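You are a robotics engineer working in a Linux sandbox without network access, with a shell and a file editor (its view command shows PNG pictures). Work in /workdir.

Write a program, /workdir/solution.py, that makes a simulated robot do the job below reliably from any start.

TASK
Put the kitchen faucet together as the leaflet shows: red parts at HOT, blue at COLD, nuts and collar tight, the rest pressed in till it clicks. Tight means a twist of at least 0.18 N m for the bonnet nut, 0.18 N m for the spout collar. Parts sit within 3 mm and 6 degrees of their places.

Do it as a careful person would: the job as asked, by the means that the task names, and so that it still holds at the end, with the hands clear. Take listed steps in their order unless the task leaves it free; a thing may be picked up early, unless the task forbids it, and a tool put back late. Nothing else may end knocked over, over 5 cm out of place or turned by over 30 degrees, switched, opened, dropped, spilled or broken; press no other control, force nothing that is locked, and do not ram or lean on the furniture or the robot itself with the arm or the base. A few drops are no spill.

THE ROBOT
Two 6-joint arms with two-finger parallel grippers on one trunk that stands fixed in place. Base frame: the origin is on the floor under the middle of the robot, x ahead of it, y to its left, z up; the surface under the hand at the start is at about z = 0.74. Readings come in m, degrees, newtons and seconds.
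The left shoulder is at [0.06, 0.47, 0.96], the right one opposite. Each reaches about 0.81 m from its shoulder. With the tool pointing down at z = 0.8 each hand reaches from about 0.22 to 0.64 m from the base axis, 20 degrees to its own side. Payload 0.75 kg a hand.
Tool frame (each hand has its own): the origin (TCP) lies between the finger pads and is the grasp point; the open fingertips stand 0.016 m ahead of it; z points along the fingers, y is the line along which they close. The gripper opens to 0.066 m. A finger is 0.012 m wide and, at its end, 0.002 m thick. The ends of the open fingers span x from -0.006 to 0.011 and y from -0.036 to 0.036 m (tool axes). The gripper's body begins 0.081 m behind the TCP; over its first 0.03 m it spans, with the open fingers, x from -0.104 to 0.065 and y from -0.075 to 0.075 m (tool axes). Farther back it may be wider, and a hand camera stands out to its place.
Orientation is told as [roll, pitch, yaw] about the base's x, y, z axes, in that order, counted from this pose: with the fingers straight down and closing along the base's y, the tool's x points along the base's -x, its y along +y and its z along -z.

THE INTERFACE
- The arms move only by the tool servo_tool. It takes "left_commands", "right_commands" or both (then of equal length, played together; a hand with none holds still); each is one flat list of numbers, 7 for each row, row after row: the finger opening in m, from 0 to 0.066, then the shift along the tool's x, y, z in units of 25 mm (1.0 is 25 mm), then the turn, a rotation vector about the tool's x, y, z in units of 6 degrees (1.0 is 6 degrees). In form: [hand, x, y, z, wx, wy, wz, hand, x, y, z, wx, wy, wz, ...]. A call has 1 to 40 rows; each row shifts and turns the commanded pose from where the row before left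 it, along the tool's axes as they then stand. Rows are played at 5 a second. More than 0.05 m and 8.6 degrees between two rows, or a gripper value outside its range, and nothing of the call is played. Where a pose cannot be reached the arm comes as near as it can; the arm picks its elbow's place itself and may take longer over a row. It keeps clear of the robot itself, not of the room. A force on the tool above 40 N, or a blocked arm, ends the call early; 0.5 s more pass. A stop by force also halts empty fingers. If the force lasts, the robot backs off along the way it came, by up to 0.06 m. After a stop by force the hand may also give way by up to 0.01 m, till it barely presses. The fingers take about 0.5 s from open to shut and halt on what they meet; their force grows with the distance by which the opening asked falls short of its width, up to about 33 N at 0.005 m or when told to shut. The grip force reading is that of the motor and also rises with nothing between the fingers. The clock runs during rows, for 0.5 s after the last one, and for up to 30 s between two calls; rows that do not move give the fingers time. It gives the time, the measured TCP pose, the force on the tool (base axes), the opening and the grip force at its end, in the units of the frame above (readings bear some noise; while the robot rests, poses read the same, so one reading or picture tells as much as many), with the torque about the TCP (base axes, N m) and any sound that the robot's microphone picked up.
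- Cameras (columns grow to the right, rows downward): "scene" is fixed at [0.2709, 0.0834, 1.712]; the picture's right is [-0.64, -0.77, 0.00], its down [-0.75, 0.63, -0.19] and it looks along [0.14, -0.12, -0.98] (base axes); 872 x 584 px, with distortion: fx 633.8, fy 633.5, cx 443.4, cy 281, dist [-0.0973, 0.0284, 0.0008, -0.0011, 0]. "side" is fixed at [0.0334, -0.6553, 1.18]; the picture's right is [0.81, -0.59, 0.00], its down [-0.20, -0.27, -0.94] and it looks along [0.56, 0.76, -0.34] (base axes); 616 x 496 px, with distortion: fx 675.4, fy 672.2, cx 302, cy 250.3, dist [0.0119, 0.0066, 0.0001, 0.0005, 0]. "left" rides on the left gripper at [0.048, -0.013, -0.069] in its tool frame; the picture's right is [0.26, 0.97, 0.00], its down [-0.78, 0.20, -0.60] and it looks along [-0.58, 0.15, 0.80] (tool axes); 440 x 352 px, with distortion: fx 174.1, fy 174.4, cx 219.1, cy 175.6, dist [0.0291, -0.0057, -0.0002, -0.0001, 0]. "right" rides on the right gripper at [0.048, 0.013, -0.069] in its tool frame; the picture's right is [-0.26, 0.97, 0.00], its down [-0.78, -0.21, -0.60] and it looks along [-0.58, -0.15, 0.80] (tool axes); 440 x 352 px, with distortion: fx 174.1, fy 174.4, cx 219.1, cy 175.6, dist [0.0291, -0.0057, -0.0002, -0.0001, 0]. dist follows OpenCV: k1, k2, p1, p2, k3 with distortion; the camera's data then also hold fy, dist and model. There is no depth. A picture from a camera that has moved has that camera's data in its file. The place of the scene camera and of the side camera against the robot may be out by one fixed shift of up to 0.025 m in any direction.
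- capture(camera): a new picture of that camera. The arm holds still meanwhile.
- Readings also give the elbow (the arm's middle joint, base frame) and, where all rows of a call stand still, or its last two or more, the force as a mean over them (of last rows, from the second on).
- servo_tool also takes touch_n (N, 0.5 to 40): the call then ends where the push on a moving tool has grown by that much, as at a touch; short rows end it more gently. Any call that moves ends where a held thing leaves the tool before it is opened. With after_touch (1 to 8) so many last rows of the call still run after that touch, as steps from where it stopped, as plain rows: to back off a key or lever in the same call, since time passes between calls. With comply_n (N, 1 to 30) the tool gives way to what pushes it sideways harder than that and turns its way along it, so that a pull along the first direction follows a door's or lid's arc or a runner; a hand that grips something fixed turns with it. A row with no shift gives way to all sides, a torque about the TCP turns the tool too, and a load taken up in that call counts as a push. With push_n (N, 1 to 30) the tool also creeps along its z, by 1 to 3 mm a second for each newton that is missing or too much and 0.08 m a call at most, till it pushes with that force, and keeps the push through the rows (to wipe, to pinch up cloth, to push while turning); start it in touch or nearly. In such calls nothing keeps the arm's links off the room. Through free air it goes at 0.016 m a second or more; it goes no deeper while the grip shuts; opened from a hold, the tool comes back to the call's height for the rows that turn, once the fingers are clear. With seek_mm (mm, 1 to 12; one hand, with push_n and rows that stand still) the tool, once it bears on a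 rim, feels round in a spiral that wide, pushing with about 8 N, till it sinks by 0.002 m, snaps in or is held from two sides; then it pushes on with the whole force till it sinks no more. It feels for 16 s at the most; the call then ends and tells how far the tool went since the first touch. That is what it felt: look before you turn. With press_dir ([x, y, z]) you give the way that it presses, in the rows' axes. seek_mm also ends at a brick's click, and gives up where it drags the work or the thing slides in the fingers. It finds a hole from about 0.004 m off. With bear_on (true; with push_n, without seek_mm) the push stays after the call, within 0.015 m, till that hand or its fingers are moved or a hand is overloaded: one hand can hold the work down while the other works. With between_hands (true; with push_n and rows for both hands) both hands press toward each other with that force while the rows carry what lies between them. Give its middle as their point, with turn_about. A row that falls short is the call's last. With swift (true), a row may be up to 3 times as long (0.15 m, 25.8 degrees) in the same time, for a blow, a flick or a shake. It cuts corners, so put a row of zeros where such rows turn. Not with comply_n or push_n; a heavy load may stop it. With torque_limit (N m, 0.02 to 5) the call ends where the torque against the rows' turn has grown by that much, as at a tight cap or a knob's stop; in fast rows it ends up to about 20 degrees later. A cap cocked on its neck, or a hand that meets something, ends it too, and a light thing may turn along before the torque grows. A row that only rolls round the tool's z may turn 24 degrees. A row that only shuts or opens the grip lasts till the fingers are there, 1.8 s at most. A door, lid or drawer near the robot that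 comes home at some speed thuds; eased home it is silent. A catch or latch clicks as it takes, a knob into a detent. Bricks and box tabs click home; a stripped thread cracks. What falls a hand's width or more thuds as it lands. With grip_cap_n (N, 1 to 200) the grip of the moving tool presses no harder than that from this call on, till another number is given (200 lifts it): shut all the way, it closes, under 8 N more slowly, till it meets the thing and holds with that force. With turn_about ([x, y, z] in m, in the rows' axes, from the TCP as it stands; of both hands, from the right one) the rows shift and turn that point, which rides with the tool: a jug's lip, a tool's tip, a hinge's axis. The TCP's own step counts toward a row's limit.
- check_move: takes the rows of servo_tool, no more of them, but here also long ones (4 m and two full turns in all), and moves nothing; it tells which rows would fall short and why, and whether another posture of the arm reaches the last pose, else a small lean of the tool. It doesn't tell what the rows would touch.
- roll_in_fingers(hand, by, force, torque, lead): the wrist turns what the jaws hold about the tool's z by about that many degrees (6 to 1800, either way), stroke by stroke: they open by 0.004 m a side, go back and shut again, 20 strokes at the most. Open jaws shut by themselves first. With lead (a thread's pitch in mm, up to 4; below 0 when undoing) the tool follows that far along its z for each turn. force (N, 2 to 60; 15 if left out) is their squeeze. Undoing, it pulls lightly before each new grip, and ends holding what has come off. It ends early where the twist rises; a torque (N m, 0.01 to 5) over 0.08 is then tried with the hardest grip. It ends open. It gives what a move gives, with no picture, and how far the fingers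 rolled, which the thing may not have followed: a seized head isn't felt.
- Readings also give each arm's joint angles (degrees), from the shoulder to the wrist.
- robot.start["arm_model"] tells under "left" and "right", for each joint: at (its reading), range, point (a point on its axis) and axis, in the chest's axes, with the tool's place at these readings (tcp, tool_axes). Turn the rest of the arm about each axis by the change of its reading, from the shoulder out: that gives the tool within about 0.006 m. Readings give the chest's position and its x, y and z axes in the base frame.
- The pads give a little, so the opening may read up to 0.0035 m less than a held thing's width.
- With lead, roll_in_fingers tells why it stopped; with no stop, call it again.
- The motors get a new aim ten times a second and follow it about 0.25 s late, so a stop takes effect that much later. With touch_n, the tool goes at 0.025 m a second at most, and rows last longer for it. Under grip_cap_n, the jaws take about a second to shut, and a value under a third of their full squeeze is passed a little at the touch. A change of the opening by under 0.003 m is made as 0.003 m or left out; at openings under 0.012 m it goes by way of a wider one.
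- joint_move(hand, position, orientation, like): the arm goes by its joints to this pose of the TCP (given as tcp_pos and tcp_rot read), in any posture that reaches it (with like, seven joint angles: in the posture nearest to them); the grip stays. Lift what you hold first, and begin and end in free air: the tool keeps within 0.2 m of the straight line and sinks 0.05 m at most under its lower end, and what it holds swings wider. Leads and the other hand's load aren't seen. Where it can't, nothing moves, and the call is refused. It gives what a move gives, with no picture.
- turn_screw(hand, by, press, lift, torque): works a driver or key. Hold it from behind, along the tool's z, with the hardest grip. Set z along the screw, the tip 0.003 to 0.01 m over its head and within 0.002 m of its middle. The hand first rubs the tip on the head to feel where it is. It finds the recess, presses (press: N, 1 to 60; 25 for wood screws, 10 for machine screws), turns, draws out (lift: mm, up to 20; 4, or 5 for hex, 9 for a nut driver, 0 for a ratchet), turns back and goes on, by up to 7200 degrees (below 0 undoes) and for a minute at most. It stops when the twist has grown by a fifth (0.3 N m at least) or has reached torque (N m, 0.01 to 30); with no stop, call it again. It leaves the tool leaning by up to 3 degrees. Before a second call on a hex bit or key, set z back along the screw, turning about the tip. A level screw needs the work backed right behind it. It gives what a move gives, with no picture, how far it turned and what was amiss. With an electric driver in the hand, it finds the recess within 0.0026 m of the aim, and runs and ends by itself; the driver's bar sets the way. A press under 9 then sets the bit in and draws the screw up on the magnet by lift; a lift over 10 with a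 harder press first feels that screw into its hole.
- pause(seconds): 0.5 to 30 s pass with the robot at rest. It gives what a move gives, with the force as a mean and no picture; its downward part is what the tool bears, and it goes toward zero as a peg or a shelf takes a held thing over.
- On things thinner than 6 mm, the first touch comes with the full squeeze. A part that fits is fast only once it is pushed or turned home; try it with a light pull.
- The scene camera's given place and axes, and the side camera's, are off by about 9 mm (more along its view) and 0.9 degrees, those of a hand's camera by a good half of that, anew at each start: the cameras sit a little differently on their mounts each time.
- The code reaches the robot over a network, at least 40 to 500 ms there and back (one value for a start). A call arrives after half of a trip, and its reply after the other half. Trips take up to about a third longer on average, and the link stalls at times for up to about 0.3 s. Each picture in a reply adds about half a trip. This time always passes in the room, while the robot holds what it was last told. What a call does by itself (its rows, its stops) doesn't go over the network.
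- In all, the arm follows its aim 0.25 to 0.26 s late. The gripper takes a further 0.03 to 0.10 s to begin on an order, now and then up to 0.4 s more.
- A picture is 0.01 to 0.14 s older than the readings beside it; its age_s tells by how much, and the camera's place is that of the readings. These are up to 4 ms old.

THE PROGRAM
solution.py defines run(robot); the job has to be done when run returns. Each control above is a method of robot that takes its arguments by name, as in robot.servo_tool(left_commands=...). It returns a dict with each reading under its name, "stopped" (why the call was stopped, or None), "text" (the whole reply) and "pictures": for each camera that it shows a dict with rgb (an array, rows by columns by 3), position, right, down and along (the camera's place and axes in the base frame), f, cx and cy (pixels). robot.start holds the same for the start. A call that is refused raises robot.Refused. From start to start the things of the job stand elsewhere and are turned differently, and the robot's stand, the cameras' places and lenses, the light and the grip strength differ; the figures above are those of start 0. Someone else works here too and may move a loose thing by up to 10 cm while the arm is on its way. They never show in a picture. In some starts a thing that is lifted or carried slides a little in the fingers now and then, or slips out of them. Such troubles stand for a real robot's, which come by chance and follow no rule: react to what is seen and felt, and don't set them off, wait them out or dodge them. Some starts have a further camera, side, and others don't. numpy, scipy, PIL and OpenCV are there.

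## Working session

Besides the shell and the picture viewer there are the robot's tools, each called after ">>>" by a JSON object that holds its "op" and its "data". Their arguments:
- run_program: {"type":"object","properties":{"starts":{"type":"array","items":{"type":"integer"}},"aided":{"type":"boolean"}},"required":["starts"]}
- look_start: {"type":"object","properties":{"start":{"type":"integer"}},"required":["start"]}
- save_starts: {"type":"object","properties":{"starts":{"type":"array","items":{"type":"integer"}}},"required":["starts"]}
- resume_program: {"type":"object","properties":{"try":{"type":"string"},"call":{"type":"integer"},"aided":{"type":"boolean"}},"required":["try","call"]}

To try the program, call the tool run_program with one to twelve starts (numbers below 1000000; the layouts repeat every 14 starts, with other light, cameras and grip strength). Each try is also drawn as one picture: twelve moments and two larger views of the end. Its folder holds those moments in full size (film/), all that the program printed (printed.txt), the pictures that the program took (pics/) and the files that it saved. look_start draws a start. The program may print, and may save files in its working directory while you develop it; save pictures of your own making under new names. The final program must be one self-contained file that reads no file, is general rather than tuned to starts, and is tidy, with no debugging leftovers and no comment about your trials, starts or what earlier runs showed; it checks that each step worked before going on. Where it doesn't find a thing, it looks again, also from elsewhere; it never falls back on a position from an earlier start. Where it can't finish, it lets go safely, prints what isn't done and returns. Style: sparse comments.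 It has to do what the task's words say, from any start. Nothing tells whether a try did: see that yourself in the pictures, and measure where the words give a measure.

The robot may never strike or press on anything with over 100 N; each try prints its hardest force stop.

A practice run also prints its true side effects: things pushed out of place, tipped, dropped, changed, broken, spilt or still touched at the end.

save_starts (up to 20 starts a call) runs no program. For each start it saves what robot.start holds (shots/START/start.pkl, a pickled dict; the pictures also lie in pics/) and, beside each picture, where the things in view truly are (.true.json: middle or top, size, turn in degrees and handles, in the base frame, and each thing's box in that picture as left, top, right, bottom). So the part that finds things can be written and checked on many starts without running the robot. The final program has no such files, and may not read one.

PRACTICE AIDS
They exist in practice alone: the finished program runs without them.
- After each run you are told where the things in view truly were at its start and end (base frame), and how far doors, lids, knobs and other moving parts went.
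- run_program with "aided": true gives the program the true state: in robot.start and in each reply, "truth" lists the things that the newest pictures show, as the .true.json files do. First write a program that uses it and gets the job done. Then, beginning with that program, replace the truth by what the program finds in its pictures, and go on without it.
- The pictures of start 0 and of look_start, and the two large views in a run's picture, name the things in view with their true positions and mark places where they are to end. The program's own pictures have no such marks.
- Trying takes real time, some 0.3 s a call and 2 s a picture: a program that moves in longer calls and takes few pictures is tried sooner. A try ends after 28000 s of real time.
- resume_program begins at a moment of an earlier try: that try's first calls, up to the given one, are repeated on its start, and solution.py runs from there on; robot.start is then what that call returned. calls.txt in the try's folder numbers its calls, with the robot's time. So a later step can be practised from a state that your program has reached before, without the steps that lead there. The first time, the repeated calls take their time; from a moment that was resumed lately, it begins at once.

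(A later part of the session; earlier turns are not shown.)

```bash
cd /workdir && cat src/e*.py
```

```text
# ---------------------------------------------------------------- the work area

LOOSE, HELD, SEATED, FITTED, LOST = range(5)
VICINITY = np.array([[-.03], [.03]])


class Thing:
    def __init__(self, shape, T, stance=None):
        self.shape, self.state, self.home, self.doubtful = shape, LOOSE, False, False
        self.lay(T, stance or shape)

    def lay(self, T, stance):
        self.T, self.stance = T @ stance.rest, stance if stance.tilt else self.shape

    @property
    def p(self):
        return self.T[:3, 3]

    @property
    def yaw(self):
        return yaw_of(self.T)

    def on(self, port):
        return norm((self.p - port)[:2]) < .008 and self.p[2] > SLAB

    def lost(self):
        """The thing still counts as being in the way till stock is taken anew."""
        self.state = LOST
        return Lost(f"the {self.shape.name} isn't in its place")


class Room:
    """What stands where, in the faucet's frame."""

    def __init__(self):
        self.things = []

    def faucet(self, eye):
        """The edges of the faucet as far as it's built."""
        fitted = [(t.shape, t.T, apply(inv(t.T), eye)) for t in self.things if t.state == FITTED and t.shape is not SPOUT]
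        edges = joined([faucet_body(eye)] + [placed(T, shape(near)) for shape, T, near in fitted])
        seen = np.ones(len(edges[0]), bool)
        for shape, T, near in fitted:
            seen &= ~shape.hides(apply(inv(T), edges[0]), near)
        return [e[seen] for e in edges]

    def top(self, port):
        """The height of what's built on a port."""
        return max([PORT_TOP] + [t.p[2] + t.shape.height for t in self.things if t.state == FITTED and t.on(port)])

    def gaps(self, P, skip=None):
        """The distance of each point from the furniture, the faucet and the things, but for the table."""
        leaflet = np.c_[.11 + .4 * (P[:, 2] - TABLE) - P[:, 0], abs(P[:, 1] - .07) - .26, P[:, 2] - 1.02]
        gaps = [outside(leaflet), outside(SHELF - P[:, :2]), box_distance(P, *SLAB_BOX),
                box_distance(P, (-.031, -.135, 0), (.031, .135, DECK))]
        gaps = np.min(gaps + [cylinder_distance(P - centre, outer, 0, PORT_TOP) for centre, outer, _ in PORTS], 0)
        for thing in self.things:
            near = abs(P - thing.p).max(1) < (.3 if thing.shape.period > np.pi else .11)
            if thing is not skip and thing.state != HELD and near.any():
                gaps[near] = np.minimum(gaps[near], thing.shape.distance(apply(inv(thing.T), P[near])))
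        return gaps

    def strain(self, arm, poses, body, skip=None, bound=np.inf):
        """How awkward and how cramped the worst of some poses of a hand is. From the bound on it counts as endless."""
        worst, q = 0., None
        for T in poses:
            q = arm.inverse(T, q) if T[2, 2] < -.4 else None
            if q is None or not arm.allows(q, 1):
                return np.inf
            bends = max(0, 66 * DEG - q[2]), q[3], q[5], np.pi - tilt_of(T)
            strain = norm(np.degrees(bends) / [15, 60, 100, 40]) ** 2
            strain += 4 * sum(norm(untwist(inv(T) @ bad) / np.repeat([.04, 12 * DEG], 3)) < 1 for bad in arm.failures)
            if strain < bound:
                P = arm.outline(q, body)
                behind = np.minimum(norm(P - T[:3, 3], axis=1), .15)
                gap = (np.minimum(self.gaps(P + 4 * MM * UP, skip), P[:, 2] + 5 * MM - TABLE) - .03 * behind).min()
                strain += (max(0, .012 - gap) / .004) ** 2 if gap > -.002 else np.inf
            if strain >= bound:
                return np.inf
            worst = max(worst, strain)
        return worst

    def easiest(self, arm, thing, options):
        """The least strain, and its choice, among pairs of a choice and the poses that a hand takes for it round a thing."""
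        facing = lambda T: np.cos(bearing(T[:3, 2] - .4 * T[:3, 0]) - arm.azimuth(T[:3, 3]))
        best, body = (np.inf, None), gripper_points(RECIPES[thing.shape].opening)
        for choice, poses in sorted((o for o in options if facing(o[1][0]) > -.25), key=lambda o: -facing(o[1][0])):
            best = min(best, (self.strain(arm, poses, body, thing, best[0]), choice), key=first)
        return best

    def clearings(self, thing, side):
        """Free places on the table between the arms, some way apart, the best first. Side is a y to tend to."""
        spots = grid((-.22, -.14, TABLE), (-.1, .14, TABLE), .015)[::2]
        free = np.min([self.gaps(spots + z * UP, thing) for z in (.01, .03)], 0)
        merit = np.minimum(free, .06) - norm(spots[:, :2] - [-.17, side / 2], axis=1) / 8
        return [T[:3, 3] for T in peaks(np.array([pose(p) for p in spots]), merit, 6, .04)]

    def haunts(self, shape, pics, count):
        """Fits of a shape, each with its stance, and the quality that they need: batch by batch, the likeliest places first."""
        board, hole = HOLES.get(shape, (None, (0, 0, 0)))
        hole = np.array(hole) * MM
        yield [(fit_upright(pics, shape, upright([*apply(t.T, hole)[:2], TABLE + hole[2]], t.yaw)), shape)
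               for t in self.things if t.shape is board], .33
        if shape in ZONES:
            yield sweep(pics, shape, ZONES[shape], TABLE, count), .38
        fits = sweep(pics, shape, ZONES[SPOUT_BOARD] if shape is SPOUT else BENCH, TABLE + hole[2], count)
        yield fits + [fit for stance in STANCES.get(shape, []) for fit in sweep(pics, stance, BENCH, TABLE, count)], .38

    def take_stock(self, pics):
        """Finds the things on the table anew in pictures, and tells whether all are there."""
        self.things = [t for t in self.things if t.state == HELD or t.state != LOST and t.p[2] > SLAB]
        for shape, count in STOCK:
            missing = lambda: sum(t.shape is shape for t in self.things) < count
            batches = self.haunts(shape, pics, count + 4)
            while missing() and (batch := next(batches, None)):
                for fit, stance in sorted(batch[0], key=lambda f: -f[0].quality * f[0].support / (f[0].support + 20)):
                    if missing() and fit.quality > batch[1] and not self.taken(shape, fit.T):
                        self.things.append(Thing(shape, fit.T, stance))
        return len(self.things) == sum(count for _, count in STOCK)

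    def taken(self, shape, T, skip=None):
        """Tells whether another part stands in that place, or a board or the slab lies over it."""
        others, P = [t for t in self.things if t is not skip and t.state != HELD], T[None, :3, 3] + 5 * MM * UP
        roofs = [t.shape.distance(apply(inv(t.T), P)) for t in others if isinstance(t.shape, Board)] + [box_distance(P, *SLAB_BOX)]
        near = any(norm((t.p - P[0])[:2]) < .02 for t in others if isinstance(t.shape, Part))
        return isinstance(shape, Part) and (near or T[2, 3] < TABLE + MM and np.min(roofs) < 0)


def fit_upright(pics, stance, T):
    """Fits a thing that rests on something level."""
    views = [(pic, pic.T) for pic in pics if norm(pic.T[:3, 3] - T[:3, 3]) < .45]
    play = 1 if stance is SPOUT or stance.tilt else .3
    return Fit(views, stance, T, spread([3, 3, 1 if stance.tilt else .3], [play, play, 8 if stance.period else .01]))


def sweep(pics, stance, area, z, count):
    """The likeliest fits of a stance in an area, each paired with it. Boards and the spout come in roughly square."""
    step = 6 * DEG if stance.period > np.pi and not stance.tilt else 15 * DEG
    yaws = span(36 * DEG, step) if step < 15 * DEG else np.arange(0, stance.period or step, step)
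    return [(fit_upright(pics, stance, T), stance) for T in scan(pics, stance, *area, z, yaws, count)]


def likeliest(pics, stances, place):
    """The best fit near a place on the table, and its stance. Each picture may be a little off on its own."""
    merit = lambda fit, stance: sum(Fit([(pic, pic.T)], stance, fit.T, spread(1, .5), (2, 1.5, 1.5)).score for pic in pics)
    fits = [fit for stance in stances for fit in sweep(pics, stance, place + VICINITY, TABLE, 5)]
    return max(fits, key=lambda fit: merit(*fit))


class Roadmap:
    """Finds a way between two postures of an arm that keeps clear of everything."""

    LEVERS = np.array([.6, .55, .45, .22, .22, .12])

    def __init__(self, room, arm, end, opening, other):
        self.room, self.arm, self.other, self.nodes = room, arm, inv(other.tool), [arm.q, end]
        self.body = gripper_points(opening)
        if arm.thing:
            self.body = np.r_[self.body, apply(arm.held, arm.thing.shape.points)]
        self.ends = [(P, self.gaps(P)) for P in (arm.outline(q, self.body) for q in self.nodes)]
        self.edges = {}

    def gaps(self, P):
        hand = box_distance(apply(self.other, P), GRIPPER_BODY.min(0), [*GRIPPER_BODY.max(0)[:2], .016])
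        return np.minimum(np.minimum(self.room.gaps(P), hand), P[:, 2] - TABLE)

    def toll(self, postures):
        """The price of being near things in each posture. What is near at an end needs only draw away."""
        P = np.array([self.arm.outline(q, self.body) for q in postures])
        gaps = self.gaps(P.reshape(-1, 3)).reshape(P.shape[:2])
        enough = np.minimum(*(gap - MM + .2 * norm(P - Q, axis=2) for Q, gap in self.ends))
        lack = lambda margin: np.maximum(np.minimum(enough, margin) - gaps, 0).max(1)
        return np.where(lack(.006) > 0, np.inf, (lack(.03) / .008) ** 2)

    def price(self, a, b):
        length = norm((b - a) * self.LEVERS)
        for n in (3, int(length / .012) + 1):
            postures = a + (np.arange(n)[:, None] + .5) / n * (b - a)
            tolls = self.toll(postures)
            if tolls.max() == np.inf or not all(map(self.arm.allows, postures[n // 6::n // 3 + 1])):
                return np.inf
        return .03 + length * (1 + tolls.mean()) + .05 * tolls.max()

    def grow(self, count, random):
        """Adds postures round and between the ends, mostly over and in front of them."""
        a, b = (self.arm.forward(q)[0][:3, 3] for q in self.nodes[:2])
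        for _ in range(count):
            shares = np.clip(random.uniform(-.7, 1.7) + random.normal(0, 1, 3) * random.integers(2), 0, 1)
            q, far = self.nodes[0] + shares.mean() * (self.nodes[1] - self.nodes[0]), random.uniform(.02, .15)
            shift = random.normal([-.4, .2 * self.arm.sign, .5], .6) * far
            turn = random.normal(0, 1, 3) * [1.2, 1.2, 3] * far * random.integers(2)
            q = self.arm.inverse(pose(a + shares * (b - a) + shift, expm(turn) @ self.arm.forward(q)[0][:3, :3]), q)
            if q is not None and self.arm.allows(q, .5) and self.toll([q])[0] < 6:
                self.nodes.append(q)

    def cheapest(self, among, caution, patience):
        """The cheapest chain among some nodes. An edge is only priced once a promising chain uses it."""
        nodes, best = np.array(self.nodes)[among], (np.inf, [])
        lengths, tolls = norm((nodes[:, None] - nodes) * self.LEVERS, axis=2), self.toll(nodes)
        prices = .03 + lengths * (1 + caution * lengths + (tolls[:, None] + tolls) / 2)
        for _ in range(patience):
            totals, before = dijkstra(prices, indices=0, return_predecessors=True)
            if totals[1] >= best[0]:
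                break
            chain = [1]
            while chain[0]:
                chain.insert(0, before[chain[0]])
            for i, j in zip(chain, chain[1:]):
                if (among[i], among[j]) not in self.edges:
                    self.edges[among[i], among[j]] = self.price(nodes[i], nodes[j])
                prices[i, j] = self.edges[among[i], among[j]]
                if prices[i, j] == np.inf:
                    break
            best = min(best, (prices[chain[:-1], chain[1:]].sum(), [among[i] for i in chain]))
        return best

    def find(self):
        """Joint angles along the way, closer together where it's tight."""
        random, length = np.random.default_rng(len(self.arm.sightings)), norm((self.nodes[1] - self.nodes[0]) * self.LEVERS)
        best = self.cheapest([0, 1], 0, 1)
        for count, fair in ((80, 1.3), (120, 2.5), (250, np.inf)):
            if best[0] >= fair * (length + .05):
                self.grow(count, random)
                chain = self.cheapest(list(range(len(self.nodes))), 6, count)[1]
                best = min(best, self.cheapest([0, 1, *chain[1:-1]], 0, 30))
        legs = [(self.nodes[i], self.nodes[j]) for i, j in zip(best[1], best[1][1:])]
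        paces = [.035 / np.sqrt(1 + min(self.toll(np.linspace(a, b, 7)).max(), 8)) for a, b in legs]
        return [q for (a, b), pace in zip(legs, paces) for q in self.arm.swing(a, b, pace)[0]]
```

```bash
cd /workdir && sed -n 1,330p src/f*.py
```

```text
# ---------------------------------------------------------------- the job

class Recipe:
    """How a part is taken and fitted, in mm: the grip's height over its foot, the fingers' opening and the widths that they
    may close to; the foot's height over the port where it hovers, at the rims it has to pass, at rest and at home.
    The force, in N, is the hardest that it's pressed with."""

    def __init__(self, grip, opening, widths, hover, rims, rest, home, finish, force, leans=(0, 10, 20, 28, 35, 42)):
        self.grip, self.opening, self.hover, self.rest, self.home = np.array([grip, opening, hover, rest, home]) * MM
        self.widths, self.rims = np.array(widths) * MM, np.array(rims) * MM
        self.finish, self.force, self.leans = finish, force, np.array(leans) * DEG

    def holds(self, width):
        return self.widths[0] < width < self.widths[1]

    def grasp(self, azimuth, lean, rest=np.eye(4)):
        """The tool's pose in the frame of a part that rests so."""
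        x, y, z = apply(rest, self.grip * UP)
        return inv(rest) @ hand_pose([x, y, max(z, .009)], azimuth, lean) @ pose(-PAD)

    def seat(self, port):
        return port + (PORT_TOP + self.home) * UP


RECIPES = {
    BUSHING: Recipe(27, 42, (22.5, 28), 3, [0], -17, -20, "push", 28),
    **dict.fromkeys((RED_CARTRIDGE, BLUE_CARTRIDGE), Recipe(37.5, 38, (12, 17.5), 3, [0], -24, -25, "push", 20)),
    COLLAR: Recipe(16, 56, (35, 42), 12, [9, 0], -5.5, -10.3, "screw", 4),
    NUT: Recipe(11, 54, (32, 38.5), 6, [0], -5, -10, "screw", 4),
    SPOUT: Recipe(85, 45, (14.5, 19), 20, [15], -23, -26, "click", 40, (45, 50, 55)),
    HANDLE: Recipe(25, 42, (19, 34), 34, [31], 17, 14.7, "click", 40),
    **dict.fromkeys((RED_BUTTON, BLUE_BUTTON), Recipe(13.3, 34, (14, 19), 50, [], 46, 42.3, "click", 28))}
STEPS = [(BUSHING, MIDDLE), (RED_CARTRIDGE, HOT), (BLUE_CARTRIDGE, COLD), (COLLAR, MIDDLE), (NUT, HOT), (NUT, COLD),
         (SPOUT, MIDDLE), (HANDLE, HOT), (HANDLE, COLD), (RED_BUTTON, HOT), (BLUE_BUTTON, COLD)]
# The left hand's x, y, z, azimuth and lean; the right hand's are their mirror images.
VIEWS = [(-.13, .11, 1.04, -15, 5), (-.06, .2, 1.03, -90, 0), (-.08, .14, 1.03, 50, 0), (-.21, .17, .94, -10, 0),
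         (-.19, .05, .92, -80, 0), (-.17, .04, .93, 30, 0), (-.06, .07, .93, -40, 10), (0, .03, .92, -50, 30)]
PARK, WATCH = (-.25, .3, 1.02, 0, 0), (-.21, .08, 1.08, -20, 15)
ROUND_ABOUT = np.arange(-180, 180, 15) * DEG
ROLLED_OVER = np.array([-25, -30, -35, -40]) * DEG  # leans that reach under the spout
TIGHT, PITCH = .3, .005 / (1050 * DEG)


def station(arm, x, y, z, azimuth, lean):
    return hand_pose([x, arm.sign * y, z], arm.sign * azimuth * DEG, lean * DEG)


def raised(T, by):
    return pose(by * UP) @ T


def backed(T, by):
    return T @ pose(-by * UP)


def approach(shape, T):
    """The tool's pose before a grasp, with the fingertips over the part."""
    return backed(T, min(shape.height - RECIPES[shape].grip + .026, .05) / -T[2, 2])


def refit(arm, views, model):
    """Fits the held part anew. Only clear evidence counts for its having swivelled or sunk between the pads."""
    shape, grip = arm.thing.shape, RECIPES[arm.thing.shape].grip
    pads, long = inv(arm.gripped) @ pose(PAD, expm([np.pi / 2, 0, 0])), shape.height > .016
    spin = spread(.01, [.01, .01, .01 if len(views) > 1 else 2])
    cov = lambda deg: adjoint(pads) @ spread([1.5, 1.5, .3], [.6, .6, deg]) @ adjoint(pads).T + spin
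    swivels = pads @ lattice(*[span(.006, .002)] * 2, [0], span(20 * DEG * long, 4 * DEG)) @ inv(pads)
    drops = lattice([0], [0], [0] if shape is SPOUT else np.arange(0, grip - shape.height, -.004), [0])
    fit = Fit(views, model, arm.gripped, cov(.7))
    slid = search(views, model, arm.gripped, cov(3 if long else 1), (swivels[:, None] @ drops).reshape(-1, 4, 4), 5)
    sideways = norm(apply(inv(slid.T) @ arm.gripped, grip * UP)[:2])
    if slid.score > (1.2 + .12 * sideways / MM) * fit.score + 2:
        fit, arm.gripped = slid, slid.T
    arm.held = fit.T
    return fit


class Descent:
    """A held part that goes straight down toward a pose, with heights counted from there."""

    def __init__(self, arm, T):
        self.arm, self.T = arm, T

    def at(self, z):
        return raised(self.T, z) @ inv(self.arm.held)

    @property
    def foot(self):
        return self.arm.held[:3, 3]

    @property
    def level(self):
        return apply(self.arm.tool, self.foot)[2] - self.T[2, 3]

    def push(self, z, force=0):
        self.arm.move(self.at(z), .004, load=-force * UP, tip=self.foot)

    def enter(self, rim, rest):
        """Takes the foot past a rim, feeling for the hole if it catches."""
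        caught = lambda: self.level > max(rim - .0035, (rim + rest) / 2)
        self.push(max(rim - .005, rest))
        if caught():
            self.push(self.level, 3)
        if caught():
            self.arm.seek()
        return not caught()

    def nestle(self):
        """Feels for a shallow hole, and goes on from the pose in which the part found it."""
        self.arm.seek()
        self.T = raised(self.arm.tool @ self.arm.held, -self.level)

    def press(self, recipe, most):
        """Presses the part on, harder and harder, and tells whether it got to where it should."""
        depth = self.level
        with contextlib.suppress(Trouble):
            for force in range(4, most + 1, 4):
                if self.arm.sounds or recipe.finish == "push" and force > 18 and depth < recipe.home + MM:
                    break
                self.push(min(self.level, recipe.rest), force)
                depth = self.level
            self.push(depth)
        if recipe.finish == "click":
            return bool(self.arm.sounds)
        return depth < (recipe.rest if recipe.finish == "screw" else recipe.home) + .003


class Job:
    def __init__(self, robot):
        self.robot, self.arms, self.room = robot, [Arm(robot, side) for side in ("left", "right")], Room()
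        self.arm, self.done, self.surveys, self.faults = None, 0, 0, (Trouble, robot.Refused)

    def begin(self):
        for arm in self.arms:
            arm.fold()
            arm.jump(arm.inverse(station(arm, *PARK)))
        self.persist("finding the faucet", self.survey)

    def persist(self, name, action, *args):
        """Tries an action anew after each trouble, looking round first if a thing has gone astray."""
        astray = False
        for _ in range(8):
            try:
                if astray or any(t.state == LOST for t in self.room.things):
                    self.survey()
                    astray = False
                return action(*args)
            except self.faults as trouble:
                print(f"{name}: {trouble}")
                astray |= isinstance(trouble, Lost)
                for arm in self.arms:
                    with contextlib.suppress(*self.faults):
                        self.back_out(arm)
        raise Trouble(f"{name}: given up")

    def build(self, shape, port):
        thing = next((t for t in self.room.things if t.shape is shape and t.state == SEATED and t.on(port)), None)
        if not thing:
            for arm in self.arms:
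                if arm.thing and arm.thing.shape is not shape:
                    self.put_aside(arm)
            self.arm = next((arm for arm in self.arms if arm.thing), None) or self.fetch(shape, port)
            thing = self.release(self.arm, port, self.insert(self.arm, port))
        self.finish(thing, port)

    def back_out(self, arm):
        """Gives up a part that has left the fingers, and takes the hand out of a tight spot."""
        if arm.thing and arm.width < SHUT:
            thing, port = arm.thing, STEPS[self.done][1]
            thing.T = arm.tool @ arm.held
            if thing.on(port) and thing.p[2] < PORT_TOP + RECIPES[thing.shape].hover:
                self.release(arm, port)
            else:
                thing.state, arm.thing = LOST, None
        if arm.thing or self.room.gaps(apply(arm.tool, gripper_points(arm.width))).min() < .01:
            arm.failures.append(arm.tool)
            if not arm.thing:
                arm.grip(max(arm.opening, arm.width + .012))
            self.withdraw(arm)

    def withdraw(self, arm, by=.035):
        """Lifts a hand, or draws it back along its fingers if it's empty."""
        here = arm.tool
        inward = pose(-by / 4 * heading(arm.azimuth(here[:3, 3])))
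        goals = [raised(here, by) if arm.thing else backed(here, by), inward @ raised(here, by), raised(here, by / 2)]
        goals.sort(key=lambda goal: self.room.gaps(apply(goal, GRIPPER_BODY)).min() < 0)
        for goal in [goal for goal in goals if arm.inverse(goal) is not None][:1]:
            arm.move(goal, .008, load=0)

    def other(self, arm):
        return self.arms[arm is self.arms[0]]

    def go(self, arm, goal, opening=None):
        path = Roadmap(self.room, arm, arm.reach(goal), max(arm.width, opening or 0), self.other(arm)).find()
        if not path:
            arm.failures.append(goal)
            raise Trouble(f"no free way for the {arm.side} hand to {goal[:3, 3].round(3)}")
        arm.follow(path, opening=opening)

    def park(self, arm):
        if norm(arm.miss(station(arm, *PARK))[:3]) > .04:
            self.go(arm, station(arm, *PARK))

    def travel(self, arm, goal, opening=None):
        self.park(self.other(arm))
        self.go(arm, goal, opening)

    # Looking

    def look(self, arm):
        pic = arm.look()
        arm.register(pic, self.room.faucet)
        return pic

    def overhead(self):
        """The scene camera's picture, placed by the faucet in it, or None."""
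        pic = Picture(self.robot.capture(camera="scene")["pictures"]["scene"])
        pic.T = pose(np.mean([arm.errors[:3] for arm in self.arms], 0)) @ self.arms[0].base @ pic.T
        fit = find_faucet(pic, self.room.faucet, spread(20, 1.2))
        if fit:
            pic.T = inv(fit.T) @ pic.T
            return pic

    def tour(self, arm, change):
        """Calibrates an arm on the faucet in a round of views, and returns their pictures."""
        pics = []
        for goal in [station(arm, *(view + change)) for view in VIEWS]:
            if (arm.sightings or goal[2, 3] > 1) and self.room.strain(arm, [goal], gripper_points(OPEN + .02)) < 5:
                self.travel(arm, goal, None if arm.thing else OPEN)
                if not arm.finger_fit:
                    arm.find_fingers()
                pics.append(self.look(arm))
        if len(arm.sightings) < 3 or not arm.finger_fit:
            raise Trouble(f"the {arm.side} camera hasn't made out the faucet and its own fingers")
        for pic in reversed(pics):
            arm.register(pic, self.room.faucet)
        arm.calibrate()
        for pic in pics:
            pic.T = arm.camera_jacobian(pic.q)[0]
        return pics

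    def survey(self):
        """Finds the loose things, each time from slightly different views, and from some more if one is missing."""
        pics = []
        for _ in range(2):
            turn, self.surveys = 2.4 * self.surveys, self.surveys + 1
            for arm in self.arms:
                pics += self.tour(arm, np.r_[.02 * heading(turn), 15 * np.sin(turn), 0] * (turn > 0))
            if self.room.take_stock(pics):
                break
        for thing in self.room.things:
            thing.doubtful = thing.stance.tilt or self.surveys > 1 and thing.shape in STANCES and thing.p[2] < TABLE + 2 * MM

    def examine(self, thing):
        """Tells by close views from several sides how a thing lies that may have toppled."""
        pics, T = [], thing.T @ inv(thing.stance.rest)
        for lean, arm, turn in itertools.product((15, 35), sorted(self.arms, key=lambda a: -a.sign * thing.p[1]), (-70, 0, 70)):
            goal = backed(hand_pose(T[:3, 3], arm.azimuth(thing.p) + turn * DEG, lean * DEG), .085)
            if len(pics) < 3 and self.room.strain(arm, [goal], gripper_points(OPEN + .02)) < 8:
                self.travel(arm, goal, OPEN)
                pics.append(self.look(arm))
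        if pics:
            fit, stance = likeliest(pics, STANCES[thing.shape], T[:2, 3])
            if fit.quality < .3:
                raise thing.lost()
            thing.lay(fit.T, stance)
        thing.doubtful = False

    def locate(self, arm, thing, wide=False):
        """Looks at a loose thing from close by. Tells whether it stands about as it was thought to."""
        pic, stance, T = self.look(arm), thing.stance, thing.T @ inv(thing.stance.rest)
        fits = [fit_upright([pic], stance, T)]
        if wide and thing.shape is not SPOUT:
            fits += [fit for fit, _ in sweep([pic], stance, T[:2, 3] + VICINITY, T[2, 3], 3)]
        fit = max(fits, key=lambda f: f.score * (1.4 if f is fits[0] else not self.room.taken(thing.shape, f.T, thing)))
        if fit.quality < .3:
            raise thing.lost()
        yaw = yaw_of(inv(T) @ fit.T)
        turn = wrap(yaw, stance.period) if stance.period else 0
        thing.lay(fit.T @ upright(0, turn - yaw), stance)
        return norm((fit.T - T)[:3, 3]) < .008 and abs(turn) < 12 * DEG

    def inspect(self, arm, watcher=None):
        """Measures how the part sits in the fingers, and where the faucet is. The spout's turn takes views from afar."""
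        shape, pic = arm.thing.shape, arm.look()
        if arm.width < SHUT:
            raise Trouble("it has left the fingers")
        behind = copy.deepcopy(pic)
        for hull in shape.hulls():
            behind.cover(apply(inv(arm.eye) @ arm.held, hull), 5)
        arm.register(behind, self.room.faucet)
        bare = shape is SPOUT and not (watcher and (arm.tool @ arm.held)[2, 3] < PORT_TOP)
        views, model = [(pic, arm.eye)], BARE_SPOUT if bare else STANCES[shape][0] if arm.thing.stance.tilt else shape
        if watcher:
            views += [(far, inv(arm.tool) @ far.T) for far in (self.look(watcher), self.overhead()) if far]
            moves = lattice([0], span(.004, .002), span(.006, .003), span(12 * DEG, 1.5 * DEG))
            turned = search(views[1:], model, arm.held, spread(2, [1.5, 1.5, 4]), moves, 12)
            arm.gripped = arm.gripped @ upright(0, yaw_of(inv(arm.gripped) @ turned.T))
        fit = refit(arm, views, model)
        if bare:
            slip = pose(SPOUT.slip(pic, inv(arm.eye) @ arm.held) * UP)
            arm.held, arm.gripped = arm.held @ slip, arm.gripped @ slip
        return fit

    def check(self, arm, thing, port):
        """Tells how far over its home a part is seen to sit on a port, or None if it isn't there."""
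        pic, recipe = self.look(arm), RECIPES[thing.shape]
        home = upright(recipe.seat(port), thing.yaw)
        rises = lattice([0], [0], np.arange(-.002, recipe.hover - recipe.home, .001), [0])
        fit = search([(pic, pic.T)], thing.shape, home, spread([.4, .4, 3], [.5, .5, 4 if thing.shape.period else .01]), rises)
        if fit.quality > .33:
            thing.T = fit.T
            return fit.T[2, 3] - home[2, 3]

    # Planning

    def berth(self, arm, thing, grasp, foot, stance=None):
        """The strain and the yaw of the easiest way to set a part on a port or, in some stance, on the table.

        A lying part is left across the arm's reach, where a roll of the wrist can right it."""
        yaws = np.arange(0, 2 * np.pi, thing.shape.period) if thing.shape.period and not stance else ROUND_ABOUT
        if stance and stance.tilt:
            yaws = yaws[abs(np.cos(yaws - arm.azimuth(foot))) < .5]
        ends = [(yaw, upright(foot, yaw) @ (stance or thing.shape).rest @ grasp) for yaw in yaws]
        return self.room.easiest(arm, thing, [(yaw, [T, raised(T, .05), backed(T, .03)]) for yaw, T in ends])

    def grasp(self, arm, thing, lean):
        """The strain and the pose of the easiest grasp at a lean."""
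```

```bash
cd /workdir && sed -n 331,650p src/f*.py
```

```text
        shape, recipe = thing.shape, RECIPES[thing.shape]
        if shape.period:
            grasps = [recipe.grasp(azimuth * DEG, lean) for azimuth in ((75, 90) if shape is SPOUT else (45, 135, 225, 315))]
        else:
            grasps = [recipe.grasp(azimuth, lean, thing.stance.rest) for azimuth in ((0, np.pi) if thing.stance.period else ROUND_ABOUT)]
        ends = [(grasp, thing.T @ grasp) for grasp in grasps]
        strain, grasp = self.room.easiest(arm, thing, [(grasp, [T, approach(shape, T), raised(T, .04)]) for grasp, T in ends])
        return strain + 4 * (lean < 0), arm, grasp

    def plan(self, thing, foot, stance=None):
        """The strain, the arm and the grasp with which a thing is best taken to a port, or to the table."""
        best = np.inf, None, None
        for leans in (RECIPES[thing.shape].leans, ROLLED_OVER)[:2 if stance else 1]:
            options = [self.grasp(arm, thing, lean) for arm in self.arms for lean in leans if best[0] > 7]
            for strain, arm, grasp in sorted(options, key=first):
                if strain < best[0]:
                    best = min(best, (strain + self.berth(arm, thing, grasp, foot, stance)[0], arm, grasp), key=first)
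        return best

    def effort(self, thing, T, home, later):
        """The strain of taking a thing home from a pose, with some further things in the way."""
        before = self.room.things, thing.T
        self.room.things, thing.T = self.room.things + later, T
        strain = self.plan(thing, home)[0]
        self.room.things, thing.T = before
        return strain

    def relay(self, thing, home, later=()):
        """A plan to stand a thing where it's easier to take, if that's worth it."""
        best, plan = self.effort(thing, thing.T, home, list(later)), None
        for spot in self.room.clearings(thing, home[1]):
            if best < 7:
                break
            there, arm, grasp = self.plan(thing, spot, thing.shape)
            if there + 3 < best:
                T = upright(spot, self.berth(arm, thing, grasp, spot, thing.shape)[1])
                strain = there + 2 + self.effort(thing, T, home, list(later))
                if strain < best:
                    best, plan = strain, (arm, grasp, spot, thing.shape)
        return plan

    def resting_place(self, arm, thing, grasp):
        """The strain, the place and the stance for putting a thing down, as upright as the grasp allows."""
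        best = np.inf, thing.p, thing.shape
        for stance in STANCES.get(thing.shape, [thing.shape]) + [Stance(thing.shape, (), tilt) for tilt in BRINKS.get(thing.shape, ())]:
            for spot in self.room.clearings(thing, arm.sign * .1)[:4] if 20 * stance.tilt < best[0] else []:
                idle = stance is thing.stance and stance.tilt and norm((spot - thing.p)[:2]) < .03
                best = min(best, (20 * (stance.tilt + idle) + self.berth(arm, thing, grasp, spot, stance)[0], spot, stance), key=first)
        return best

    def righting(self, thing):
        """A plan to lay a toppled thing nearer to upright or, failing that, to turn it to where this is easier."""
        best, options = (np.inf, np.eye(4), None), [self.grasp(arm, thing, lean * DEG) for arm in self.arms for lean in range(-60, 61, 10)]
        for strain, arm, grasp in sorted(options, key=first):
            if strain < best[0]:
                spin = upright(0, 0 if thing.stance.period else bearing(grasp[:3, 2]))  # what stands on its head can tip any way
                there, *where = self.resting_place(arm, thing, inv(spin) @ grasp)
                best = min(best, (strain + there, spin, (arm, inv(spin) @ grasp, *where)), key=first)
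        thing.T = thing.T @ best[1]
        return best[2]

    # Handling

    def choose(self, shape, port):
        loose = [t for t in self.room.things if t.shape is shape and t.state == LOOSE]
        if not loose:
            raise Lost(f"no {shape.name} in sight")
        return max(loose, key=lambda t: t.on(port) + t.p[1] * port[1])

    def stage(self, shape, port, later=()):
        """Moves a part across the table till a hand that can fit it can also take it."""
        for _ in range(6):
            thing = self.choose(shape, port)
            if thing.doubtful:
                self.examine(thing)
            plan = self.righting(thing) if thing.stance.tilt else shape is not SPOUT and self.relay(thing, RECIPES[shape].seat(port), later)
            if not plan:
                break
            arm, grasp, spot, stance = plan
            if self.pick(arm, thing, grasp):
                self.set_down(arm, spot, stance)
        return thing

    def fetch(self, shape, port):
        """Gets a part into a hand. What the spout will bar the way to is moved beforehand."""
        if shape is SPOUT:
            for step in STEPS[self.done + 1:]:
                self.stage(*step, [Thing(SPOUT, upright(RECIPES[SPOUT].seat(port)))])
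        for _ in range(4):
            thing = self.stage(shape, port)
            _, arm, grasp = self.plan(thing, RECIPES[shape].seat(port))
            if not arm:
                raise Lost(f"the {shape.name} is out of reach")
            if self.pick(arm, thing, grasp):
                return arm
        raise Lost(f"couldn't get hold of the {shape.name}")

    def pick(self, arm, thing, grasp):
        """Takes a thing, unless it turns out to stand elsewhere."""
        shape, recipe = thing.shape, RECIPES[thing.shape]
        goal = lambda back=0.: backed(thing.T @ grasp, back)
        self.travel(arm, approach(shape, goal()), recipe.opening + .01 * (thing.stance.tilt > 0))
        if not self.locate(arm, thing, True):
            return False
        for back, pace in ((.016, .012), (0, .006)):
            arm.move(goal(back), pace)
            arm.settle(goal(back), within=(.8 if back == 0 else 2) * MM)
            self.locate(arm, thing)
        arm.settle(goal(), within=MM, tries=2)
        with contextlib.suppress(Trouble):
            arm.grip(0, grip_cap_n=7)
        arm.grip(0, grip_cap_n=200)
        if not recipe.holds(arm.width):
            arm.failures.append(goal())
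            self.let_go(arm, recipe)
            raise thing.lost()
        arm.thing, arm.held, thing.state = thing, inv(arm.tool) @ thing.T, HELD
        arm.held[1, 3] -= apply(arm.held, recipe.grip * UP)[1]
        arm.gripped = arm.held
        edge = np.clip(thing.p[:2], *SLAB_BOX[:, :2])
        away, reach = np.r_[thing.p[:2] - edge, 0], .035 if shape is HANDLE else shape.radius + .004
        if thing.p[2] < TABLE + 2 * MM and 0 < norm(away) < reach:
            arm.move(pose(away * (reach / norm(away) - 1) + 2 * MM * UP) @ arm.tool, .006, load=0)
        start = arm.tool
        for lift in (.02, .04, .062)[:3 if shape is SPOUT else 2]:
            arm.move(raised(start, lift), .008, load=0)
        self.inspect(arm)
        if shape is SPOUT and (arm.tool @ arm.held)[2, 3] < thing.p[2] + .035:
            arm.move(raised(arm.tool, thing.p[2] - (arm.tool @ arm.held)[2, 3]), .008, load=0)
            thing.state = LOOSE
            self.let_go(arm, recipe)
            return False
        return True

    def let_go(self, arm, recipe):
        arm.grip(recipe.opening)
        arm.thing = None
        self.withdraw(arm, .03)

    def set_down(self, arm, spot, stance):
        thing = arm.thing
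        yaw = self.berth(arm, thing, inv(arm.held), spot, stance)[1]
        if yaw is None:
            raise Trouble(f"no room to put the {thing.shape.name} down")
        down = Descent(arm, upright(spot, yaw) @ stance.rest)
        self.travel(arm, down.at(.03))
        self.inspect(arm)
        for z in (.008, .002):
            arm.move(down.at(z), .006)
            arm.settle(down.at(z), down.foot)
        down.push(-.002)
        T = arm.tool @ arm.held @ inv(stance.rest)
        thing.state, thing.doubtful = LOOSE, thing.stance.tilt > 0
        thing.lay(upright([*T[:2, 3], TABLE], yaw_of(T)), stance)
        self.let_go(arm, RECIPES[thing.shape])

    def put_aside(self, arm):
        self.set_down(arm, *self.resting_place(arm, arm.thing, inv(arm.held))[1:])

    def release(self, arm, port, home=False):
        """Leaves the held part on a port."""
        thing, T = arm.thing, arm.tool @ arm.held
        thing.lay(upright(port + T[2, 3] * UP, yaw_of(T)), thing.shape)
        thing.state, thing.home = SEATED, home
        self.let_go(arm, RECIPES[thing.shape])
        return thing

    def finish(self, thing, port):
        """Tightens or presses a part that needs it and makes sure, if need be from a second view, that it's home."""
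        recipe = RECIPES[thing.shape]
        if recipe.finish == "screw":
            self.screw(thing, port)
        elif recipe.finish == "click" and not thing.home:
            thing.home = thing.shape is not SPOUT and self.tamp(thing, port)
        arm, rises = self.arm, []
        for back in (0, .03, .06):
            if back:
                self.go(arm, pose([-back / 2, 0, back / 2]) @ arm.tool)
            rise = self.check(arm, thing, port)
            if rise is not None and rise < .0028 and (thing.home or recipe.finish != "click"):
                thing.T, thing.state = upright(recipe.seat(port), thing.yaw), FITTED
                return
            rises += [] if rise is None else [rise]
        if not rises:
            raise thing.lost()
        thing.state = SEATED if recipe.finish == "screw" else LOOSE
        raise Trouble(f"the {thing.shape.name} isn't home")

    def insert(self, arm, port):
        """Seats the held part on a port, and tells whether it could also be pressed home."""
        shape, recipe = arm.thing.shape, RECIPES[arm.thing.shape]
        strain, yaw = self.berth(arm, arm.thing, inv(arm.held), recipe.seat(port))
        if strain == np.inf:
            self.put_aside(arm)
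            raise Trouble(f"the {shape.name} sits askew in the fingers")
        mouth, watcher = upright(port + PORT_TOP * UP, yaw), self.other(arm) if shape is SPOUT else None
        self.travel(arm, Descent(arm, mouth).at(self.room.top(port) - PORT_TOP + .018))
        if watcher:
            self.go(watcher, station(watcher, *WATCH), OPEN)
        for attempt in range(4):
            down = Descent(arm, mouth)
            self.align(down, recipe.hover, watcher)
            arm.sounds.clear()
            if all(down.enter(rim, recipe.rest) for rim in recipe.rims):
                down.push(recipe.rest)
                if watcher:
                    self.align(down, recipe.rest, watcher)
                if not len(recipe.rims) and not down.press(recipe, 8):
                    down.nestle()
                home = down.press(recipe, recipe.force)
                if home or not recipe.holds(arm.width) or attempt and down.level < recipe.rest + MM:
                    return home
            down.push(down.level)
            down.push(recipe.hover + .003)
        if shape in STANCES:
            thing = arm.thing
            self.put_aside(arm)
            thing.doubtful = True
        raise Trouble(f"the {shape.name} won't go in")

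    def tamp(self, thing, port):
        """Presses a seated part home with the fingertips, which stand as they did when they let it go."""
        arm, recipe = self.arm, RECIPES[thing.shape]
        up, tips = arm.held[:3, 2], finger_section(0, 1, 0) * [1, 0, 1]
        arm.held = pose(tips[(tips @ up).argmin()] - thing.shape.height * up, arm.held[:3, :3])
        down = Descent(arm, upright(port + PORT_TOP * UP, thing.yaw))
        self.travel(arm, down.at(recipe.rest + .015), .008)
        self.look(arm)
        arm.move(down.at(recipe.rest + .004), .004)
        arm.settle(down.at(recipe.rest + .004), down.foot)
        arm.sounds.clear()
        home = down.press(recipe, 36)
        down.push(recipe.rest + .005)
        self.let_go(arm, recipe)
        return home

    def align(self, down, z, watcher):
        arm = down.arm
        for i in range(4):
            self.inspect(arm, watcher)
            miss = arm.miss(down.at(z), down.foot)
            if i and norm(miss[:2]) < (.5 + .3 * i) * MM and abs(miss[2]) < 2 * MM and norm(miss[3:]) < 1.5 * DEG:
                return
            if norm(miss[:3]) > 4 * MM or norm(miss[3:]) > 3 * DEG:
                arm.move(down.at(z), .005)
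            arm.settle(down.at(z), down.foot, .5 * MM)

    def strokes(self, thing, port):
        """The arm, the lean and the azimuths for the longest easy stroke round a port."""
        recipe, options = RECIPES[thing.shape], []
        home, body = pose(recipe.seat(port)), gripper_points(recipe.opening)
        for arm, lean in itertools.product(self.arms, recipe.leans):
            azimuths = arm.azimuth(port) + np.arange(60, -61, -10) * DEG
            grasps = [home @ recipe.grasp(a, lean) for a in azimuths]
            strains = np.array([self.room.strain(arm, [T, backed(T, .03)], body, thing) for T in grasps])
            options += [(strains[i:j + 1].max() ** 1.5 + 20 / (j - i), arm, lean, np.linspace(azimuths[i], azimuths[j], (j - i + 3) // 2))
                        for i, j in itertools.combinations(range(len(azimuths)), 2) if j > i + 1]
        strain, *best = min(options, key=first)
        if strain == np.inf:
            raise Trouble(f"no room to turn the {thing.shape.name}")
        return best

    def screw(self, thing, port):
        """Turns a nut down stroke by stroke, till it has twice held out against the grip."""
        recipe = RECIPES[thing.shape]
        arm, lean, azimuths = self.strokes(thing, port)
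        at = lambda azimuth: pose(thing.p) @ recipe.grasp(azimuth, lean)
        arc = lambda a, b: [q for q in (arm.inverse(at(x)) for x in np.linspace(a, b, 2 + int(abs(b - a) / (7.5 * DEG)))[1:]) if q is not None]
        self.arm, turned, tight, twists = arm, 0., 0, []
        thing.T = upright(port + np.clip(thing.p[2], PORT_TOP + recipe.home, PORT_TOP + recipe.rest) * UP)
        self.travel(arm, backed(at(azimuths[0]), .03), recipe.opening)
        arm.move(at(azimuths[0]), .01)
        self.look(arm)
        while tight < 2:
            if turned > 2000 * DEG:
                raise Trouble(f"the {thing.shape.name} doesn't get tight")
            arm.settle(at(azimuths[0]), within=1.2 * MM, tries=2)
            arm.grip(0, grip_cap_n=21 if turned < 1300 * DEG else 200)
            if not recipe.holds(arm.width):
                arm.grip(recipe.opening)
                self.withdraw(arm)
                if self.check(arm, thing, port) is None:
                    raise thing.lost()
                raise Trouble(f"the fingers missed the {thing.shape.name}")
            for a, b in zip(azimuths, azimuths[1:]):
                arm.follow(arc(a, b), load=-3 * UP * (turned < 200 * DEG))
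                twists.append(arm.torque[2])
                turned += a - b
                tight += int(np.clip((twists[-1] - np.clip(np.median(twists), .08, .2)) / TIGHT, 0, 2))
                thing.T[2, 3] = max(thing.p[2] - PITCH * (a - b), PORT_TOP + recipe.home)
                if tight >= 2:
                    break
            arm.follow(arc(a, b)[-1:], load=0, opening=recipe.opening, rest=3)
            if tight < 2:
                arm.follow(arc(b, azimuths[0]))
        self.withdraw(arm, .03)

    def leave(self):
        """Puts down what a hand still holds and takes the hands clear."""
        for arm in self.arms:
            try:
                if arm.thing:
                    self.put_aside(arm)
                self.park(arm)
            except self.faults as trouble:
                print(trouble)


def run(robot):
    job = Job(robot)
    try:
        job.begin()
        for step in STEPS:
            job.persist(step[0].name, job.build, *step)
            job.done += 1
    except job.faults as trouble:
        print(trouble)
    job.leave()
    left = [shape.name for shape, _ in STEPS[job.done:]]
    print("Not fitted: " + ", ".join(left) if left else "The faucet is together.")
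```

```bash
cd /workdir && cat ed.py && awk 'length>130 {print FILENAME": "FNR": "length}' src/*.py && grep -n "survey(" src/*.py && cat dev.py | head -60 && cat lib.py
```

```text
def sub(f,*pairs):
    s=open(f).read()
    for a,b in zip(pairs[::2],pairs[1::2]):
        assert s.count(a)==1,(f,a,s.count(a)); s=s.replace(a,b)
    open(f,'w').write(s)
def between(f,a,b,new):
    s=open(f).read(); assert s.count(a)==1,(a,s.count(a)); i=s.index(a); j=s.index(b,i+1) if b else len(s); open(f,'w').write(s[:i]+new+s[j:])
src/c_models.py: 131: 135
src/c_models.py: 213: 131
src/c_models.py: 274: 133
src/c_models.py: 276: 137
src/c_models.py: 286: 140
src/d_arm.py: 32: 132
src/d_arm.py: 94: 136
src/e_room.py: 126: 131
src/f_job.py: 335: 137
src/f_job.py: 375: 136
src/f_job.py: 378: 135
src/f_job.py: 383: 139
src/f_job.py: 406: 140
src/f_job.py: 586: 138
src/f_job.py: 598: 143
src/b_vision.py:123:def survey(pic, T, model, moves, blur, most):
src/b_vision.py:153:    scores = sum(survey(pic, inv(camera) @ T, model, moves, blur, 400) for pic, camera in views)
src/b_vision.py:171:            scores.append(sum(survey(pic, inv(pic.T) @ T, model, moves, 1.5, 48) for pic in near) / np.sqrt(len(near) + 1))
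src/f_job.py:147:                    self.survey()
src/f_job.py:244:    def survey(self):
from lib import *
import os,traceback
class Proxy:
    def __init__(s,robot): s._r=robot; s.start=robot.start; s.Refused=robot.Refused; s.n=0; s.log=[]; s.truth=robot.start.get('truth'); s.time=0
    def __getattr__(s,name):
        def f(**k):
            s.n+=1
            r=getattr(s._r,name)(**k)
            if r.get('truth'): s.truth=r['truth']
            s.time=r.get('time',s.time)
            s.log.append((s.n,name,k,{a:b for a,b in r.items() if a not in('pictures',)}))
            return r
        return f
LOG=[None]
def say(*a):
    if LOG[0] is None: LOG[0]=open('out.txt','w')
    print(*a,file=LOG[0],flush=True)
def extras(r): return {k:str(v)[:110] for k,v in r.items() if not k.startswith(('left_','right_','chest','text','truth','pictures','time','stops so','stopped in')) and 'joints allow' not in k and v is not None}
def show(a,tag='',goal=None):
    T=a.tool; say(a.robot.n,f't{a.robot.time:.0f}',tag,a.side[0],'p',(T[:3,3]*1000).round(1) if goal is None else (a.miss(goal)*S6).round(1),'F',a.force.round(1),'M',a.torque.round(2),'w',round(a.width*1000,1),a.squeeze,'lag',np.degrees(a.q-a.aim).round(1),extras(a.reply) or '')
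SHAPES={k:v for k,v in globals().items() if isinstance(v,(Part,Board))}
SHAPES.update({f'{k}{s.tilt/DEG:.0f}'+'b'*(i==2 and v is HANDLE):s for k,v in list(SHAPES.items()) for i,s in enumerate(STANCES.get(v,[])) if s is not v})
SHAPES['HELD_SPOUT']=BARE_SPOUT
class P(pickle.Pickler):
    def persistent_id(s,o): return next((k for k,v in SHAPES.items() if v is o),None)
class U(pickle.Unpickler):
    def persistent_load(s,k): return SHAPES[k]
    def find_class(s,m,n):
        if n in('Proxy','Robot') or m=='__main__': return type('Stub',(),{})
        return super().find_class(m,n)
def checkpoint(name,arms,**extra):
    rb=arms[0].robot
    P(open(f'ck_{name}.pkl','wb')).dump((rb.n,[{k:v for k,v in a.__dict__.items() if k!='robot'} for a in arms],extra)); say('CHECKPOINT',name,rb.n)
def restore(path,rb):
    n,ds,extra=U(open(path,'rb')).load(); rb.n=n; arms=[]
    for d in ds: a=Arm.__new__(Arm); a.__dict__.update(d); a.robot=rb; arms.append(a); a.__dict__.setdefault('load',np.zeros(6))
    return arms,extra
SHOTS=[]
def keep(pic,a,tag,**k): SHOTS.append(dict(tag=tag,side=a.side if a else None,pic=slim(pic),tool=a.tool if a else None,eye=a.eye if a else None,w=a.width if a else None,truth=a.robot.truth if a else None,**k))
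def slim(pic): d=dict(pic.__dict__); d.pop('known',0); d['rgb']=d['rgb'].astype(np.float16); d['free']=d['free'].copy(); return d
def fat(d): p=Picture.__new__(Picture); p.__dict__.update(d); p.rgb=p.rgb.astype(np.float32); return p
def shots(run):
    S=pickle.load(open(f'/workdir/runs/{run}/shots.pkl','rb'))
    for s in S: s['pic']=fat(s['pic'])
    return S
def harness(f):
    def run(robot):
        rb=Proxy(robot); LOG[0]=None; SHOTS.clear()
        try: f(rb)
        except Exception: say(traceback.format_exc()); print(traceback.format_exc()[-600:])
        finally: pickle.dump(SHOTS,open('shots.pkl','wb')); pickle.dump(rb.log,open('log.pkl','wb'))
    return run
import glob as _g
for _f in sorted(_g.glob('/workdir/src/*.py')): exec(compile(open(_f).read(),_f,'exec'))
import pickle,sys,time
from mont import mont
np.set_printoptions(precision=2,suppress=True,linewidth=190)
S6=np.r_[[1000]*3,[1/DEG]*3]
def overlay(pic,L,s=2,gamma=.7,crop=None,mask=True):
    """L: list of (T model->camera, model, colour)"""
    im=cv2.resize((255*(np.clip(pic.rgb[...,::-1],0,255)/255.)**gamma).astype(np.uint8),None,fx=s,fy=s,interpolation=cv2.INTER_CUBIC)
    if mask:
        cs=cv2.findContours(cv2.resize(1-pic.free,None,fx=s,fy=s,interpolation=cv2.INTER_NEAREST),cv2.RETR_LIST,cv2.CHAIN_APPROX_SIMPLE)[0]; cv2.drawContours(im,cs,-1,(255,128,0),1)
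    for T,model,col in L:
        E=model(inv(T)[:3,3]); u,n,ok=pic.project(T,E)
        for p in u[ok]: cv2.circle(im,tuple(np.round(((p+.5)*s-.5)*16).astype(int).tolist()),12,col,-1,cv2.LINE_AA,4)
    if crop is not None: im=im[crop[1]*s:crop[3]*s,crop[0]*s:crop[2]*s]
    return im
```

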